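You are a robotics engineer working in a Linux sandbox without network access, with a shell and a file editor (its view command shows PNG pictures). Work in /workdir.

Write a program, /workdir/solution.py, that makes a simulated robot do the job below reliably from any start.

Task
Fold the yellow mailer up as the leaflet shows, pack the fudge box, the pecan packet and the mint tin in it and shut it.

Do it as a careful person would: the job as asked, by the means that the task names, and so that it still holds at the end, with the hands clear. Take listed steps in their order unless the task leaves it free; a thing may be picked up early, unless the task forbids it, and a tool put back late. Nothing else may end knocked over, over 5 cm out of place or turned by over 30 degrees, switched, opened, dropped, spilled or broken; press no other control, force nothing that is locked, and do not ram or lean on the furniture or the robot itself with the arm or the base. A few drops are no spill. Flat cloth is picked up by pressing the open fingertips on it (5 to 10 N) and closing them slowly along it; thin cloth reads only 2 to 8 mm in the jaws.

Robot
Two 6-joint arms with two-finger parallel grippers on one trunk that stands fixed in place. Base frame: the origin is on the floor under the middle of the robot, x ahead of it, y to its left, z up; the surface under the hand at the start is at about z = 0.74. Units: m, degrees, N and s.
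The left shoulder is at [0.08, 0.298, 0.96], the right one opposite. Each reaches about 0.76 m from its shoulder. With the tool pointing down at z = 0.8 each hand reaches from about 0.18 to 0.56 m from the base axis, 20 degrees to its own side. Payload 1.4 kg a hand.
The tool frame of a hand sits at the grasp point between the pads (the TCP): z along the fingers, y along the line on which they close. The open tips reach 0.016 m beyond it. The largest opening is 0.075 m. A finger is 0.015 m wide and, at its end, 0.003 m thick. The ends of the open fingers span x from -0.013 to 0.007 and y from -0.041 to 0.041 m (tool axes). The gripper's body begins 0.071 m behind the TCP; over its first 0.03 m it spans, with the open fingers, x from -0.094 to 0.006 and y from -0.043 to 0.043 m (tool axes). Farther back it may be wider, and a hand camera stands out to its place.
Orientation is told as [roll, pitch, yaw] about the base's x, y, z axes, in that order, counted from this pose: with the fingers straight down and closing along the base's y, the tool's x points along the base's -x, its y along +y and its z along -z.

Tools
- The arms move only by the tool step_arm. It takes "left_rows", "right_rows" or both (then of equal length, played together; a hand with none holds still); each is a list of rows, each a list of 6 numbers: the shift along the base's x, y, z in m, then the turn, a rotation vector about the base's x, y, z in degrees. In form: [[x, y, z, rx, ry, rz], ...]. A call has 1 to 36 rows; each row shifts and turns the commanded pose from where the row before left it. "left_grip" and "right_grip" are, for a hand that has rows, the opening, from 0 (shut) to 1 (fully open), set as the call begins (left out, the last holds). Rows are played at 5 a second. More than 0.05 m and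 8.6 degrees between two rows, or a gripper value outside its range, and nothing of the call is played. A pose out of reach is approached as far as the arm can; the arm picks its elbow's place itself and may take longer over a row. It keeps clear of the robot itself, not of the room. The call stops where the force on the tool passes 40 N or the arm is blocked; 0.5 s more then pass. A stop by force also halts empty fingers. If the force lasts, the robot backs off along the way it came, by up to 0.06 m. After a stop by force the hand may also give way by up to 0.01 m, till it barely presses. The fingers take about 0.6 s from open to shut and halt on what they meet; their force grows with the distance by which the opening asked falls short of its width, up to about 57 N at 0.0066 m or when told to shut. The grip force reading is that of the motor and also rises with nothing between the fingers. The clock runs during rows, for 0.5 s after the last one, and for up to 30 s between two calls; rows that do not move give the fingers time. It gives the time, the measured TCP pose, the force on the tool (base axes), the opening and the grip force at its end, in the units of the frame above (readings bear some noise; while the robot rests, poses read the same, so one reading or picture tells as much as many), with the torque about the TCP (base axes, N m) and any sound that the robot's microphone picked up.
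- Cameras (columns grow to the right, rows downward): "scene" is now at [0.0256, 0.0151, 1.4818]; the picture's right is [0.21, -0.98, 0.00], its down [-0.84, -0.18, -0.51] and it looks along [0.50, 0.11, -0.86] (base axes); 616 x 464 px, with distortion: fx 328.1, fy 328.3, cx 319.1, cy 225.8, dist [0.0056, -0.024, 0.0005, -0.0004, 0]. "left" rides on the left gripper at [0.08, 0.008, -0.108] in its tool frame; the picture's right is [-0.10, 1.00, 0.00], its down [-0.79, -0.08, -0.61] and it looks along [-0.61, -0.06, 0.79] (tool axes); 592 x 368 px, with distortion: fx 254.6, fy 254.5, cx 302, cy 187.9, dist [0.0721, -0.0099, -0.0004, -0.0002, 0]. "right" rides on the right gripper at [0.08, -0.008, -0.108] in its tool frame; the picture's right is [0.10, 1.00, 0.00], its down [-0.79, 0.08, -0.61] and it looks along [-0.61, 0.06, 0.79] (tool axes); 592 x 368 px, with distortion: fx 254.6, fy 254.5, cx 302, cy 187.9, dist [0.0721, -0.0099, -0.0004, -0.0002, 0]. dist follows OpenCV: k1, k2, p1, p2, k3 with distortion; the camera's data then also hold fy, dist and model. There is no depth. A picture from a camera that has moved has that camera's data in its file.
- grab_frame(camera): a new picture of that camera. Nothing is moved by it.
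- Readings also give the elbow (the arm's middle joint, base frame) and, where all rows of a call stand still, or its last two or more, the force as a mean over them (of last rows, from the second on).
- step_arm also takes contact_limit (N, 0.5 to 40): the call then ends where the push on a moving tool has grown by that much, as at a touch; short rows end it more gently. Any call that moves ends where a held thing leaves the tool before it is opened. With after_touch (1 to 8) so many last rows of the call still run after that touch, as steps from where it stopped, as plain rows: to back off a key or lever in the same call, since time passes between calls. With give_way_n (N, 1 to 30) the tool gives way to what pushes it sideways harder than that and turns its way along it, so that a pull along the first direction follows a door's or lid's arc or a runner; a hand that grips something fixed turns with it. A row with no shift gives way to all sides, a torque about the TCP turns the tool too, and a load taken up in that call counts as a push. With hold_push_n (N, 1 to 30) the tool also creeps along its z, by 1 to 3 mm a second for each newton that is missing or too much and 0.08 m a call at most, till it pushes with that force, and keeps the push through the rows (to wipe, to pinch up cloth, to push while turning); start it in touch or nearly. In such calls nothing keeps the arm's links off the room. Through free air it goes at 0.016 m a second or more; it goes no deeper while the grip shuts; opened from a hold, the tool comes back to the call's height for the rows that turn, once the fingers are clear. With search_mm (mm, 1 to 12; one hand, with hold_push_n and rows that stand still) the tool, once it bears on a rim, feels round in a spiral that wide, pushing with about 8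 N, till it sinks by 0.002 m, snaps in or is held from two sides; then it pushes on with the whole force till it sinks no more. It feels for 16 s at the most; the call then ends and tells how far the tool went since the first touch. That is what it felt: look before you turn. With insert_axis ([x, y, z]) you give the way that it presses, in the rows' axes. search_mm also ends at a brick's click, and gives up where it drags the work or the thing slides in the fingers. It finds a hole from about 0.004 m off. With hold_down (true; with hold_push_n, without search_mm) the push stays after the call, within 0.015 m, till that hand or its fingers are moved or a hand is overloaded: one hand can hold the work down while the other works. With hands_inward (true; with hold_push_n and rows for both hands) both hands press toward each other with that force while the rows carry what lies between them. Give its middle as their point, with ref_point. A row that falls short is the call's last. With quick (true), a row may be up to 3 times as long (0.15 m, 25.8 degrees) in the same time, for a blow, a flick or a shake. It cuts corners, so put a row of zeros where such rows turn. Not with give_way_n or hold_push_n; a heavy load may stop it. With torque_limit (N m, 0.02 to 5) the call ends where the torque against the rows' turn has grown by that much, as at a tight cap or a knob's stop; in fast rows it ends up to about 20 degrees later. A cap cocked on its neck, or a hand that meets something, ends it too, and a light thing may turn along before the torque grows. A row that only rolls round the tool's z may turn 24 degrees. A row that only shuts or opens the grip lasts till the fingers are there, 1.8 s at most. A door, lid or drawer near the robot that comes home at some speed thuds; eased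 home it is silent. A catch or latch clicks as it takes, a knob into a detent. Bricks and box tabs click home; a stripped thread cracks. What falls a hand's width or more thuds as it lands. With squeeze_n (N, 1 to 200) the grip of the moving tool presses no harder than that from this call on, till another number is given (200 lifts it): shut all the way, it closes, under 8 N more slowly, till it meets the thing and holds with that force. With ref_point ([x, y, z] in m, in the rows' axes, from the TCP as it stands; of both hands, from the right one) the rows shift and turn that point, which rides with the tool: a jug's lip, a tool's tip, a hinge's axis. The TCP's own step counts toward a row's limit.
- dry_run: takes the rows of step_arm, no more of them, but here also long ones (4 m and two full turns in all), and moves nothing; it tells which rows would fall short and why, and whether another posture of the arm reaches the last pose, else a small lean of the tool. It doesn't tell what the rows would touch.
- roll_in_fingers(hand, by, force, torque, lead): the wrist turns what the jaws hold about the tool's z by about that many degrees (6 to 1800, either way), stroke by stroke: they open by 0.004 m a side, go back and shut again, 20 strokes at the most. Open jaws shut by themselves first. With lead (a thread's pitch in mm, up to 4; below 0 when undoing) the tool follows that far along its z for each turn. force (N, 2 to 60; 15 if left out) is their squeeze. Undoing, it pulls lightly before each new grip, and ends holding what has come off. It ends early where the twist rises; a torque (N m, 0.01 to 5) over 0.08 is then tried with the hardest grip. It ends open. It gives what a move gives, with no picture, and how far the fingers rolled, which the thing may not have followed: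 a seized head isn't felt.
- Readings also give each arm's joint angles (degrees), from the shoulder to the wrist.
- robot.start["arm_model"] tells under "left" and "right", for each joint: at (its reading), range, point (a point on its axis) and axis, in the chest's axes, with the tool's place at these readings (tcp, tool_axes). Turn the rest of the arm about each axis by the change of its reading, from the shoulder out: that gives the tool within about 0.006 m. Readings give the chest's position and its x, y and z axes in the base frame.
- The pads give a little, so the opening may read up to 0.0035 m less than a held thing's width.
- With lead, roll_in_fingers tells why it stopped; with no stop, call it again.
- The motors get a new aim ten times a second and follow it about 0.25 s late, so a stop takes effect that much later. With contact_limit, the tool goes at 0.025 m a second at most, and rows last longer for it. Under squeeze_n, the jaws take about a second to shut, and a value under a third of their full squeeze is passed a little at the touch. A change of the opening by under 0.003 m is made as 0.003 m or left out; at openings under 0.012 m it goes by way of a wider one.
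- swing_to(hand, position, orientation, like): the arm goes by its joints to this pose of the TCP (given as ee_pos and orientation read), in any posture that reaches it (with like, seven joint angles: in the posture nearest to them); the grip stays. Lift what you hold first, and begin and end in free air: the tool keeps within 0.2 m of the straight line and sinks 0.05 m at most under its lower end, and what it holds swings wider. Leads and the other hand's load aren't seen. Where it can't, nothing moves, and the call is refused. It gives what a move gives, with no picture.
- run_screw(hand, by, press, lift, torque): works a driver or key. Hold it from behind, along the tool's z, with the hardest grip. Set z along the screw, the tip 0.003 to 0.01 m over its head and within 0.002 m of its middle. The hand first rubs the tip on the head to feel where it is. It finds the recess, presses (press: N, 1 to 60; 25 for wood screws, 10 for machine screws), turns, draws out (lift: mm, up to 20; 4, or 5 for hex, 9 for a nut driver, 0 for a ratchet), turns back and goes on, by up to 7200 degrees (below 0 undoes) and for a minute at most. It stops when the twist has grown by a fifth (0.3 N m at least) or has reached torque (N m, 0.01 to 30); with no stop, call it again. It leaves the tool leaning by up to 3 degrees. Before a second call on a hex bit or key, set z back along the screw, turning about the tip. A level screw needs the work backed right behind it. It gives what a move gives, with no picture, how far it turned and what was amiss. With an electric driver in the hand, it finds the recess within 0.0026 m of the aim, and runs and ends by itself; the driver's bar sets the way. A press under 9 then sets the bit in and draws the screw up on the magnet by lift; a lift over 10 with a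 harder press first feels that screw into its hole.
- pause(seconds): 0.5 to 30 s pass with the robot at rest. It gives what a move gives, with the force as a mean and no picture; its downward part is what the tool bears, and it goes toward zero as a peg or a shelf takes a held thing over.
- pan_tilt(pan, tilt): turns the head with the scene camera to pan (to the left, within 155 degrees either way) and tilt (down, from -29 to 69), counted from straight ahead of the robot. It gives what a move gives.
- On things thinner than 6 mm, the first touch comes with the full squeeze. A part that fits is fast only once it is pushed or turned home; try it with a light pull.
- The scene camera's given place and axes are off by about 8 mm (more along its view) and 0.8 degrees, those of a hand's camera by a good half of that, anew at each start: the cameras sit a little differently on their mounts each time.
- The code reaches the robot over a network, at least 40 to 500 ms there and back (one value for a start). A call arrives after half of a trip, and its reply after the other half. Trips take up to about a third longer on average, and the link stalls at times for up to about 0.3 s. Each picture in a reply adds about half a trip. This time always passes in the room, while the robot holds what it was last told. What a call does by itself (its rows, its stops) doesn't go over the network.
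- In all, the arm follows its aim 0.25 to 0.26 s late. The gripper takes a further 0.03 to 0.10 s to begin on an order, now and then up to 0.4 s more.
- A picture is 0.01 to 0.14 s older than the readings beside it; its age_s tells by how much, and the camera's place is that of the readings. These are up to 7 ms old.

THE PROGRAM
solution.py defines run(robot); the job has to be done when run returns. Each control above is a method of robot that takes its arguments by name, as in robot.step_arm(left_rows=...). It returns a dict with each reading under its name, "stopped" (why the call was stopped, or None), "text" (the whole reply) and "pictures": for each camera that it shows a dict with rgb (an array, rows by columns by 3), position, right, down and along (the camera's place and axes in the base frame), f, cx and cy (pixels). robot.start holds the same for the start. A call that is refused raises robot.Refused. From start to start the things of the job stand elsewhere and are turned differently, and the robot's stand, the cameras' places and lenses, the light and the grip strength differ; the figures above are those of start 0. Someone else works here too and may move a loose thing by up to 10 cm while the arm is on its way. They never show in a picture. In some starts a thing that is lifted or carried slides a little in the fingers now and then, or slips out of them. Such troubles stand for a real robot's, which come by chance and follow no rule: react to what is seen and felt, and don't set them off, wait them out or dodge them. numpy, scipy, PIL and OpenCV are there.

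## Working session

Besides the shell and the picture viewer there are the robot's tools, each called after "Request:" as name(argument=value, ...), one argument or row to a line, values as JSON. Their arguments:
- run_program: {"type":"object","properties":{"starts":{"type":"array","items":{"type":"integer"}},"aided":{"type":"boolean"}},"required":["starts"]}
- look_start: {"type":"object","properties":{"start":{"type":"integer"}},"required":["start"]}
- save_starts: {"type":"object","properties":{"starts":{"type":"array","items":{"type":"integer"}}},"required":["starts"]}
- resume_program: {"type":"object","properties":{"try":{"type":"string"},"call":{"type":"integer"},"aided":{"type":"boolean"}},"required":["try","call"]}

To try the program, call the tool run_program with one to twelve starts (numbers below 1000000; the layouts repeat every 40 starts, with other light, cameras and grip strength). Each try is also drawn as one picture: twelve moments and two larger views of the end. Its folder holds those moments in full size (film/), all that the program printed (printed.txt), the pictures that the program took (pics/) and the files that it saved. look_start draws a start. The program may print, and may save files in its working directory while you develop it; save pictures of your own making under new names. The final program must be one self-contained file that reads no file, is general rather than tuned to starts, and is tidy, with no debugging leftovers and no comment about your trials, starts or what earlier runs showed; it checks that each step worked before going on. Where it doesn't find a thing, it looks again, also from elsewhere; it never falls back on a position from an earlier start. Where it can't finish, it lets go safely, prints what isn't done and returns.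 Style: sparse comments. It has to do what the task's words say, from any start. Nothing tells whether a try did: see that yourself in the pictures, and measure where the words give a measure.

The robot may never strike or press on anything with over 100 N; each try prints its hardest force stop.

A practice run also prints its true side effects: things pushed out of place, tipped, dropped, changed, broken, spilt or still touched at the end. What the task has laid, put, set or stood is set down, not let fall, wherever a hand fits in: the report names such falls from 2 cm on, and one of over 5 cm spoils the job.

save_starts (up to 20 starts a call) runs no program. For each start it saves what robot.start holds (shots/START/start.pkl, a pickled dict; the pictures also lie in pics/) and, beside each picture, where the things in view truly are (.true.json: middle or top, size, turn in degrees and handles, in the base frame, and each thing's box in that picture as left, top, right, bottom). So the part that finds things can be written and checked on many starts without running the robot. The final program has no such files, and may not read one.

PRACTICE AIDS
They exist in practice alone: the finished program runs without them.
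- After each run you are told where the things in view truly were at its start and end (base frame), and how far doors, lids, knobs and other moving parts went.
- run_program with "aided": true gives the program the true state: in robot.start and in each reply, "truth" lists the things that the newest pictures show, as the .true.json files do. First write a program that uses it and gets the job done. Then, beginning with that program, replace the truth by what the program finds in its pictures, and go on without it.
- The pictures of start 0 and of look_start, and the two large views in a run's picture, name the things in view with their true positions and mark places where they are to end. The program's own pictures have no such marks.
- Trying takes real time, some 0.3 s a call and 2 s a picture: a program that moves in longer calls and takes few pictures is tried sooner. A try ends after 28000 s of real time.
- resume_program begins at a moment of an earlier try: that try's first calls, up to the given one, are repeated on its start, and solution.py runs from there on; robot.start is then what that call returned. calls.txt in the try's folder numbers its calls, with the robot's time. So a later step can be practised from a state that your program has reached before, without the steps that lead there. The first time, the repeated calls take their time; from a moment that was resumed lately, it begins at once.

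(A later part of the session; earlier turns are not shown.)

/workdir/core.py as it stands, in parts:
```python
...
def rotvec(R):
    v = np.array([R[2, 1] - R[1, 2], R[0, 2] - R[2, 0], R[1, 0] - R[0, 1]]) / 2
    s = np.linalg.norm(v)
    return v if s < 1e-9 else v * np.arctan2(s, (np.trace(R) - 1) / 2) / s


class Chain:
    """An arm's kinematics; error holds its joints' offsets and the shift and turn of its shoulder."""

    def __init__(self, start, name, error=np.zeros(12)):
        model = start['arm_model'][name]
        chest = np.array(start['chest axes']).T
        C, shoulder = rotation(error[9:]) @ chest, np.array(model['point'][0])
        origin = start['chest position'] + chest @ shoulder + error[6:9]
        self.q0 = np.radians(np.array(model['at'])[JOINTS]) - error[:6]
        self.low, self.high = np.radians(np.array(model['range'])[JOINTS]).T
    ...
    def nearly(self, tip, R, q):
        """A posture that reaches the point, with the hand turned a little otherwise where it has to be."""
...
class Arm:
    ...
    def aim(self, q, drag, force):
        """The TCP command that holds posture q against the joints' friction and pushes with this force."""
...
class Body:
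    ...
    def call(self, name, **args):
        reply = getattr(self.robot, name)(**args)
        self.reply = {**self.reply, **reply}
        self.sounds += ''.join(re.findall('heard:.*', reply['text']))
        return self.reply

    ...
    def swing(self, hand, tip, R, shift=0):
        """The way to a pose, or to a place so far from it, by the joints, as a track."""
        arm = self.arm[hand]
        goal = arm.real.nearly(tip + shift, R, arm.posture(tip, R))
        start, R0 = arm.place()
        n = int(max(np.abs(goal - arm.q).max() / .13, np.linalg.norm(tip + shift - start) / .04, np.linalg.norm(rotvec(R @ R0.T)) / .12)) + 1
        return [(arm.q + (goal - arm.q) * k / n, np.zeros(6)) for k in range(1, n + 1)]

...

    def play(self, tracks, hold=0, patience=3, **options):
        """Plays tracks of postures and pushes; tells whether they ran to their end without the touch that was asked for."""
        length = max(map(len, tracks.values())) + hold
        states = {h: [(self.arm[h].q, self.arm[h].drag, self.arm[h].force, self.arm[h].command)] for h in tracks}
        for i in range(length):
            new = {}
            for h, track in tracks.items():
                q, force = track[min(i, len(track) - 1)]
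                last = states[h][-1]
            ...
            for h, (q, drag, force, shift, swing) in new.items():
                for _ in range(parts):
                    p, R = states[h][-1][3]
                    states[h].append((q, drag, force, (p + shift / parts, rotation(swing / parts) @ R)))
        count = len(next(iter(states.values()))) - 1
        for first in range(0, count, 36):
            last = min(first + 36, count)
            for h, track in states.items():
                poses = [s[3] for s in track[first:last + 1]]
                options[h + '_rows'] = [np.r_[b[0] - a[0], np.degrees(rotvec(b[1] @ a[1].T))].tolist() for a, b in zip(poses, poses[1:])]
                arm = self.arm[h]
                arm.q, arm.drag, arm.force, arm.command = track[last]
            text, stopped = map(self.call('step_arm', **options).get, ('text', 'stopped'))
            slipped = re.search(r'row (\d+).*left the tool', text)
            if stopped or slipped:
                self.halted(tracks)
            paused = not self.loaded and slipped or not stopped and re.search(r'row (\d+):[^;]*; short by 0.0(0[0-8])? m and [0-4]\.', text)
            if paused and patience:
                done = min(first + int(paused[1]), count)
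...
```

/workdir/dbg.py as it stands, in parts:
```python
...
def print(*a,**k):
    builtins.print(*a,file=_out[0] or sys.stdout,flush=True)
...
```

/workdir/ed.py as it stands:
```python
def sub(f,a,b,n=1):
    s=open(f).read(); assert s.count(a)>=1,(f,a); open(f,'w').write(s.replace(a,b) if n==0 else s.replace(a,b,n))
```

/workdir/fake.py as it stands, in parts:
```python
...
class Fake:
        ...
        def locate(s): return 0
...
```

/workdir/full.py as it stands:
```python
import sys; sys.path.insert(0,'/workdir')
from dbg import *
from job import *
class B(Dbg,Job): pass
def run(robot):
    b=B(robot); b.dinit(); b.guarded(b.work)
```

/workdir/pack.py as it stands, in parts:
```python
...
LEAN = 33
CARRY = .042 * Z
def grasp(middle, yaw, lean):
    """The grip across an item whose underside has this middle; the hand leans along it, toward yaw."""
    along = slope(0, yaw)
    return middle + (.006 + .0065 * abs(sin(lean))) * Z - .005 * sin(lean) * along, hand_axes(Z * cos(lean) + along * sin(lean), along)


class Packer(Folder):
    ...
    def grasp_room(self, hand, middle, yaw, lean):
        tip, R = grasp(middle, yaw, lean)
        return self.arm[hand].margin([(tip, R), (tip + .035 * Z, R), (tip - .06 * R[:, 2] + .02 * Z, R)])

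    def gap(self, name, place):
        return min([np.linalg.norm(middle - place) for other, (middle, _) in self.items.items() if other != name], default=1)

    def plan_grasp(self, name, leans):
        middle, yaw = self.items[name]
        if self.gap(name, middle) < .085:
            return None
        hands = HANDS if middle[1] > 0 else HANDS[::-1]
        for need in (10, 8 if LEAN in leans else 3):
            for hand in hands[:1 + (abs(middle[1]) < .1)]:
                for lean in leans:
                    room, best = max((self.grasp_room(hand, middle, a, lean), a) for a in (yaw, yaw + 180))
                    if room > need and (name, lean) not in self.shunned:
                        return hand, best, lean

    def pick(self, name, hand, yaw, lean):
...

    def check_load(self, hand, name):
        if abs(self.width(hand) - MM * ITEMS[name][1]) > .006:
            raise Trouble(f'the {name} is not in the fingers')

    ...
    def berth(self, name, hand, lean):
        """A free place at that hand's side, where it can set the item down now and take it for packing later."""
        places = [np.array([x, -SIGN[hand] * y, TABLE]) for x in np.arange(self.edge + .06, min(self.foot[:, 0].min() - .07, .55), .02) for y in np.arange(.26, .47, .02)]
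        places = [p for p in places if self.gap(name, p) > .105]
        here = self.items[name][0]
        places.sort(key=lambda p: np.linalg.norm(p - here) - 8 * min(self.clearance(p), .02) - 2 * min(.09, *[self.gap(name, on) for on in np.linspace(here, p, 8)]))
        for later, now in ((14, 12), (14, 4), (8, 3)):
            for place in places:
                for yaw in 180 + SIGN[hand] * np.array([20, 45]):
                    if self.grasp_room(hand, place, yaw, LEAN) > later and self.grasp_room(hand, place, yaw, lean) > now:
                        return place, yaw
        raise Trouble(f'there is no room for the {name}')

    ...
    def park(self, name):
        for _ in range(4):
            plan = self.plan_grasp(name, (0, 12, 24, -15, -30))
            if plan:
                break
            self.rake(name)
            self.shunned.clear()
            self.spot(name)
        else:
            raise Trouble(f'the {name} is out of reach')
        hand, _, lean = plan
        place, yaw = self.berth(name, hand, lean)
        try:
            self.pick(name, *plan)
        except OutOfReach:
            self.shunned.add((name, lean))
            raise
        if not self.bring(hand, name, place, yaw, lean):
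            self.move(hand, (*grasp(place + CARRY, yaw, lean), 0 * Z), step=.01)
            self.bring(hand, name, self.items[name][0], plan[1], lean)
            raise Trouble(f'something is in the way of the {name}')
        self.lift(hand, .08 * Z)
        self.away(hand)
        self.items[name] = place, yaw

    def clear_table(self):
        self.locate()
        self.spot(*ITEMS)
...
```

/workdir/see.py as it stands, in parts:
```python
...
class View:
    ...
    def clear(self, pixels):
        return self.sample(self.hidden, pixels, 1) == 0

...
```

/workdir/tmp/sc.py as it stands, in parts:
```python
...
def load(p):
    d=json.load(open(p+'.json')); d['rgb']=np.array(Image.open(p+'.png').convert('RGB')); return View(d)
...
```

```bash
cd /workdir; cp core.py bak/core_134.py; cp pack.py bak/pack_134.py; cp job.py bak/job_134.py; cp steps.py bak/steps_134.py; cat ed.py; grep -n "def \|class " fake.py; python3 - <<'E'
from ed import sub
sub('core.py','''class Chain:
''','''def rows_through(poses):
    return [np.r_[b[0] - a[0], np.degrees(rotvec(b[1] @ a[1].T))].tolist() for a, b in zip(poses, poses[1:])]


class Chain:
''')
sub('core.py','''                poses = [s[3] for s in track[first:last + 1]]
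                options[h + '_rows'] = [np.r_[b[0] - a[0], np.degrees(rotvec(b[1] @ a[1].T))].tolist() for a, b in zip(poses, poses[1:])]
''','''                options[h + '_rows'] = rows_through([s[3] for s in track[first:last + 1]])
''')
sub('core.py','''    def play(self, tracks,''','''    def rehearse(self, hand, tip, R, shifts):
        """Asks the robot whether the hand gets to these places beside a pose, one after another, clear of its body."""
        arm = self.arm[hand]
        with suppress(OutOfReach, self.robot.Refused):
            postures = [q for q, _ in self.swing(hand, tip, R, shifts[0])[::-2][::-1]]
            for shift in shifts[1:]:
                postures.append(arm.real.nearly(tip + shift, R, postures[-1]))
            rows = rows_through([arm.command, *[arm.aim(q, 0, np.zeros(6)) for q in postures]])
            return 'body' not in self.call('dry_run', **{hand + '_rows': rows})['text']
        return False

    def play(self, tracks,''')
sub('pack.py','''    def gap(self, name, place):''','''    def unhindered(self, hand, middle, yaw, lean):
        tip, R = grasp(middle, yaw, lean)
        return self.rehearse(hand, tip, R, (.02 * Z - .06 * R[:, 2], -.04 * R[:, 2], 0, CARRY))

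    def gap(self, name, place):''')
sub('pack.py','''                    if room > need and (name, lean) not in self.shunned:''','''                    if room > need and (name, lean) not in self.shunned and self.unhindered(hand, middle, best, lean):''')
sub('pack.py','''    def check_load(self, hand, name):''','''    def fetch(self, name, hand, yaw, lean):
        """Picks an item up; a grip that the arm falls short of is not planned again while the item lies there."""
        try:
            self.pick(name, hand, yaw, lean)
        except OutOfReach:
            self.shunned.add((name, lean))
            raise

    def check_load(self, hand, name):''')
sub('pack.py','''                    if self.grasp_room(hand, place, yaw, LEAN) > later and self.grasp_room(hand, place, yaw, lean) > now:
                        return place, yaw
''','''                    roomy = self.grasp_room(hand, place, yaw, LEAN) > later and self.grasp_room(hand, place, yaw, lean) > now
                    if roomy and self.unhindered(hand, place - .012 * X, yaw, LEAN) and self.unhindered(hand, place - .005 * X, yaw, lean):
                        return place, yaw
''')
sub('pack.py','''        try:
            self.pick(name, *plan)
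        except OutOfReach:
            self.shunned.add((name, lean))
            raise
        if not self.bring''','''        self.fetch(name, *plan)
        if not self.bring''')
sub('pack.py','''        self.items[name] = place, yaw

''','''        self.items[name] = place, yaw
        self.shunned.clear()

''')
sub('pack.py','''        self.pick(name, *plan)
        self.locate()''','''        self.fetch(name, *plan)
        self.locate()''')
E
diff bak/pack_134.py pack.py; sed -n 286,336p steps.py
```

```text
def sub(f,a,b,n=1):
    s=open(f).read(); assert s.count(a)>=1,(f,a); open(f,'w').write(s.replace(a,b) if n==0 else s.replace(a,b,n))
3:class Fake:
5:    class Refused(Exception): pass
6:    def __init__(s,start=0):
12:    def rep(s):
18:    def step_arm(s,**k):
28:    def grab_frame(s,camera): return dict(pictures={camera:s.start['pictures'][camera]},text='')
29:    def swing_to(s,**k): s.t+=.9; return s.rep()
30:    def pause(s,seconds): s.t+=seconds; return s.rep()
31:    def pan_tilt(s,**k): return s.rep()
33:def blind(start,quiet=True,seed=None,walls=False):
38:    class B(dbg.Dbg,job.Job):
39:        def survey(s):
50:        def locate(s): return 0
51:        def let_go(s,h):
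54:        def fold_ears(s,h):
57:        def glance(s): return sight.Shape.__new__(type('S',(sight.Shape,),dict(t=s.t,yaw=s.yaw()))),1
58:        def look(s,c): return None
59:        def spot(s,*n): pass
60:        def check_load(s,*a): pass
61:        def see_lid(s):
63:        def say(s,*a): pass
64:        def packed(s,n,f): return n in s.__dict__.setdefault('laid',set()) or s.laid.add(n)
65:        def rake(s,n):
67:        def draw(s,spot,way): super().draw(spot,way); s.way=way
68:        def drag(s): super().drag(); s.digest.append('DRAG')
69:        def park(s,n): super().park(n); s.digest.append(f'park {n[:4]} {s.items[n][0][:2].round(2)}')
70:        def lead(s,w): super().lead(w); s.digest.append('lead '+w[0])
44a45,48
>     def unhindered(self, hand, middle, yaw, lean):
>         tip, R = grasp(middle, yaw, lean)
>         return self.rehearse(hand, tip, R, (.02 * Z - .06 * R[:, 2], -.04 * R[:, 2], 0, CARRY))
> 
57c61
<                     if room > need and (name, lean) not in self.shunned:
---
>                     if room > need and (name, lean) not in self.shunned and self.unhindered(hand, middle, best, lean):
76a81,88
>     def fetch(self, name, hand, yaw, lean):
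>         """Picks an item up; a grip that the arm falls short of is not planned again while the item lies there."""
>         try:
>             self.pick(name, hand, yaw, lean)
>         except OutOfReach:
>             self.shunned.add((name, lean))
>             raise
> 
112c124,125
<                     if self.grasp_room(hand, place, yaw, LEAN) > later and self.grasp_room(hand, place, yaw, lean) > now:
---
>                     roomy = self.grasp_room(hand, place, yaw, LEAN) > later and self.grasp_room(hand, place, yaw, lean) > now
>                     if roomy and self.unhindered(hand, place - .012 * X, yaw, LEAN) and self.unhindered(hand, place - .005 * X, yaw, lean):
136,140c149
<         try:
<             self.pick(name, *plan)
<         except OutOfReach:
<             self.shunned.add((name, lean))
<             raise
---
>         self.fetch(name, *plan)
147a157
>         self.shunned.clear()
185c195
<         self.pick(name, *plan)
---
>         self.fetch(name, *plan)
    def leads(self, wall):
        """Ways to take the mailer by a flap toward a place from which this wall is raised: the best for each place and sense of turning."""
        plans = {}
        flaps = [*FRONTS, *self.ears('back').values(), *self.ears('front').values()] if self.angles['front'] < 25 else FRONTS
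        for flap in flaps:
            goals = [self.wall_start(hand, wall) for hand, ear in self.ears(wall).items() if flap.parent != wall or flap is ear]
            cost = 6 * (flap.panel == 'front') + 8 * (self.angles[flap.panel] < 12)
            for hand, lean, camera in product(HANDS, (0, -18, 18), (1, -1)):
                if self.flap_room(hand, flap, lean, camera, (70, 85)) > 5:
                    for goal, sense in product(goals, (0, -360)):
                        (left, effort), stages = self.plan_carry(hand, flap.grip(85, 0, lean, camera), goal, (goal[2] - self.lay()[2]) % 360 + sense)
                        plans.setdefault((goal[2], sense), []).append(((left, effort + cost), stages, hand, flap, lean, camera))
        return sorted((min(ways, key=lambda plan: plan[0]) for ways in plans.values()), key=lambda plan: plan[0])

    def plan_lead(self, wall):
        """The first of the fewest leads after which this wall can be raised."""
        queue = [(self, None)]
        for state, first in queue:
            for plan in state.leads(wall):
                (_, stages, _, flap, *_), future = plan, copy(state)
                (future.t, future.R), future.shunned = laid(*stages[-1]), set()
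                future.angles = {**state.angles, flap.panel: max(state.angles[flap.panel], 42)}
                if future.ready_hand(wall):
                    return first or plan
                if len(queue) < 14 and len(stages) > 2:
                    queue.append((future, first or plan))
        return queue[1][1] if queue[1:] else None

    def draw(self, spot, way):
        """Presses the fingertips on something that lies on the table and draws it along."""
        hand, heading, plans = LEFT if spot[1] > 0 else RIGHT, np.degrees(np.arctan2(way[1], way[0])), []
        for lean, aside, camera in product((15, 30, 42, 55), (0, -35, 35), (90, -90)):
            R = hand_axes(slope(90 - lean, heading + aside), slope(0, heading + aside + camera))
            plans.append((min(self.arm[hand].margin([(spot, R), (spot + .03 * Z, R), (spot + way, R)]), 16) - lean / 25 - abs(aside) / 50, R))
        self.note('draw', max(p[0] for p in plans), np.argmax([p[0] for p in plans]))
        R = max(plans, key=lambda plan: plan[0])[1]
        self.hover(hand, spot, R, 0, .07 * Z + .03 * unit(way))
        self.move(hand, (spot + .02 * Z, R), (spot,), (None, None, -7 * Z), step=.01, hold=1)
        self.say('on', hand)
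        self.move(hand, (spot + way,), step=.01, hold=1)
        self.say('drawn', hand)
        self.lift(hand, .07 * Z)
        self.away(hand)

    def drag(self):
        way = np.r_[self.lane(.4, 0, self.lay()[2], self.outline())[:2] - self.t[:2], 0]
        self.draw(self.t + .003 * Z, way)
        self.t = self.t + .7 * way
        self.locate()

    def lead(self, wall):
```

```bash
cd /workdir; python3 - <<'E'
from ed import sub
sub('fake.py','''    def pan_tilt(s,**k)''','''    def dry_run(s,**k):
        assert all(len(v)<=36 for v in k.values()); return dict(text='every row is in reach')
    def pan_tilt(s,**k)''')
E
ls runs | grep -E "^(129|13[0-6])_" | tr '\n' ' '; cp full.py solution.py; time SEEDS='[None]' timeout 200 python3 fake.py 11 29 2>&1 | tail -8 | cut -c1-250; python3 - <<'E'
import json,glob
for n in range(40):
    T={}
    for f in glob.glob(f'/workdir/shots/{7000+n}/pics/*.true.json'):
        d=json.load(open(f)); d=d if isinstance(d,list) else d.get('things',d)
        for t in d: T[t['name']]=t
    print(n,[(k[:4],[round(v,2) for v in T[k]['centre'][:2]]) for k in ('yellow mailer','fudge box','pecan packet','mint tin') if k in T])
E
```

```text
129_start3004 129_start3005 129_start3006 129_start3007 129_start3008 129_start3009 129_start3010 129_start3011 129_start3012 129_start3013 129_start3014 129_start3016 130_start3011 131_start3011 132_start3011 133_start3015 133_start3017 133_start3018 133_start3019 133_start3020 133_start3021 133_start3022 133_start3023 133_start3024 133_start3025 133_start3026 133_start3053 136_start4002 136_start4005 136_start4011 136_start4013 136_start4019 136_start4027 136_start4029 136_start4030 136_start4033 136_start4036 136_start4038 136_start4039 11 None 780s cpu7 442 [ 0.36 -0.25 60.  ]; park fudg [0.36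 0.38]; park peca [0.26 0.42]; lead f; lead b; park mint [ 0.3  -0.42]
29 None 804s cpu12 464 [ 0.29 -0.15 17.  ]; park peca [0.36 0.38]; park fudg [0.52 0.36]; park mint [ 0.52 -0.36]; lead f; lead f; lead b; lead b
0 [('yell', [0.4, 0.11]), ('fudg', [0.3, 0.41]), ('peca', [0.55, 0.33]), ('mint', [0.44, -0.32])]
1 [('yell', [0.52, -0.13]), ('fudg', [0.48, 0.36]), ('peca', [0.35, 0.25]), ('mint', [0.36, -0.25])]
2 [('yell', [0.41, 0.08]), ('fudg', [0.26, 0.34]), ('peca', [0.43, 0.34]), ('mint', [0.36, -0.33])]
3 [('yell', [0.41, -0.0]), ('fudg', [0.45, 0.35]), ('peca', [0.5, 0.26]), ('mint', [0.44, -0.38])]
4 [('yell', [0.4, 0.01]), ('fudg', [0.49, 0.41]), ('peca', [0.48, 0.26]), ('mint', [0.24, -0.21])]
5 [('yell', [0.34, -0.09]), ('fudg', [0.29, 0.2]), ('peca', [0.49, 0.24]), ('mint', [0.58, -0.3])]
6 [('yell', [0.34, 0.0]), ('fudg', [0.41, 0.23]), ('peca', [0.58, 0.24]), ('mint', [0.41, -0.38])]
7 [('yell', [0.44, -0.13]), ('fudg', [0.37, 0.27]), ('peca', [0.55, 0.3]), ('mint', [0.49, -0.36])]
8 [('yell', [0.41, 0.03]), ('fudg', [0.24, 0.45]), ('peca', [0.56, 0.25]), ('mint', [0.24, -0.26])]
9 [('yell', [0.39, 0.17]), ('fudg', [0.39, 0.45]), ('peca', [0.49, 0.43]), ('mint', [0.27, -0.33])]
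10 [('yell', [0.46, 0.04]), ('fudg', [0.64, 0.37]), ('peca', [0.54, 0.28]), ('mint', [0.46, -0.33])]
11 [('yell', [0.36, -0.25]), ('fudg', [0.25, 0.01]), ('peca', [0.23, 0.19]), ('mint', [0.2, -0.49])]
12 [('yell', [0.46, -0.02]), ('fudg', [0.39, 0.23]), ('peca', [0.51, 0.28]), ('mint', [0.41, -0.34])]
13 [('yell', [0.43, -0.02]), ('fudg', [0.47, 0.33]), ('peca', [0.59, 0.28]), ('mint', [0.45, -0.35])]
14 [('yell', [0.31, -0.14]), ('fudg', [0.29, 0.32]), ('peca', [0.51, 0.13]), ('mint', [0.49, -0.42])]
15 [('yell', [0.39, 0.08]), ('fudg', [0.44, 0.4]), ('peca', [0.6, 0.31]), ('mint', [0.41, -0.19])]
16 [('yell', [0.43, 0.14]), ('fudg', [0.36, 0.52]), ('peca', [0.3, 0.36]), ('mint', [0.47, -0.2])]
17 [('yell', [0.42, 0.13]), ('fudg', [0.29, 0.4]), ('peca', [0.48, 0.46]), ('mint', [0.34, -0.25])]
18 [('yell', [0.33, -0.0]), ('fudg', [0.38, 0.44]), ('peca', [0.55, 0.35]), ('mint', [0.4, -0.34])]
19 [('yell', [0.54, -0.06]), ('fudg', [0.41, 0.37]), ('peca', [0.34, 0.26]), ('mint', [0.4, -0.38])]
20 [('yell', [0.46, 0.16]), ('fudg', [0.41, 0.48]), ('peca', [0.28, 0.36]), ('mint', [0.38, -0.24])]
21 [('yell', [0.44, 0.03]), ('fudg', [0.41, 0.41]), ('peca', [0.61, 0.3]), ('mint', [0.5, -0.31])]
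22 [('yell', [0.47, 0.04]), ('fudg', [0.35, 0.49]), ('peca', [0.47, 0.37]), ('mint', [0.27, -0.12])]
23 [('yell', [0.43, 0.01]), ('fudg', [0.31, 0.37]), ('peca', [0.57, 0.28]), ('mint', [0.41, -0.32])]
24 [('yell', [0.35, -0.05]), ('fudg', [0.47, 0.29]), ('peca', [0.61, 0.17]), ('mint', [0.42, -0.29])]
25 [('yell', [0.45, -0.04]), ('fudg', [0.58, 0.35]), ('peca', [0.71, 0.11]), ('mint', [0.7, -0.29])]
26 [('yell', [0.46, 0.01]), ('fudg', [0.36, 0.38]), ('peca', [0.6, 0.28]), ('mint', [0.53, -0.31])]
27 [('yell', [0.48, -0.1]), ('fudg', [0.39, 0.16]), ('peca', [0.6, 0.14]), ('mint', [0.29, -0.34])]
28 [('yell', [0.44, 0.04]), ('fudg', [0.41, 0.36]), ('peca', [0.52, 0.4]), ('mint', [0.58, -0.21])]
29 [('yell', [0.29, -0.15]), ('fudg', [0.52, 0.06]), ('peca', [0.36, 0.13]), ('mint', [0.51, -0.32])]
30 [('yell', [0.37, -0.15]), ('fudg', [0.45, 0.15]), ('peca', [0.26, 0.24]), ('mint', [0.35, -0.37])]
31 [('yell', [0.41, -0.09]), ('fudg', [0.39, 0.36]), ('peca', [0.53, 0.25]), ('mint', [0.29, -0.43])]
32 [('yell', [0.39, -0.04]), ('fudg', [0.26, 0.37]), ('peca', [0.26, 0.21]), ('mint', [0.23, -0.3])]
33 [('yell', [0.29, 0.03]), ('fudg', [0.31, 0.32]), ('peca', [0.53, 0.14]), ('mint', [0.34, -0.32])]
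34 [('yell', [0.39, -0.07]), ('fudg', [0.29, 0.29]), ('peca', [0.57, 0.19]), ('mint', [0.36, -0.34])]
35 [('yell', [0.41, 0.08]), ('fudg', [0.64, 0.26]), ('peca', [0.55, 0.29]), ('mint', [0.58, -0.12])]
36 [('yell', [0.46, -0.16]), ('fudg', [0.38, 0.33]), ('peca', [0.33, 0.17]), ('mint', [0.31, -0.34])]
37 [('yell', [0.41, -0.06]), ('fudg', [0.31, 0.22]), ('peca', [0.46, 0.27]), ('mint', [0.28, -0.33])]
38 [('yell', [0.42, -0.03]), ('fudg', [0.29, 0.33]), ('peca', [0.43, 0.23]), ('mint', [0.28, -0.39])]
39 [('yell', [0.47, 0.01]), ('fudg', [0.3, 0.3]), ('peca', [0.19, 0.21]), ('mint', [0.26, -0.2])]
real	0m19.045s
user	0m19.161s
sys	0m0.078s
```

```bash
cd /workdir; cp full.py solution.py
```

```text
(no output)
```

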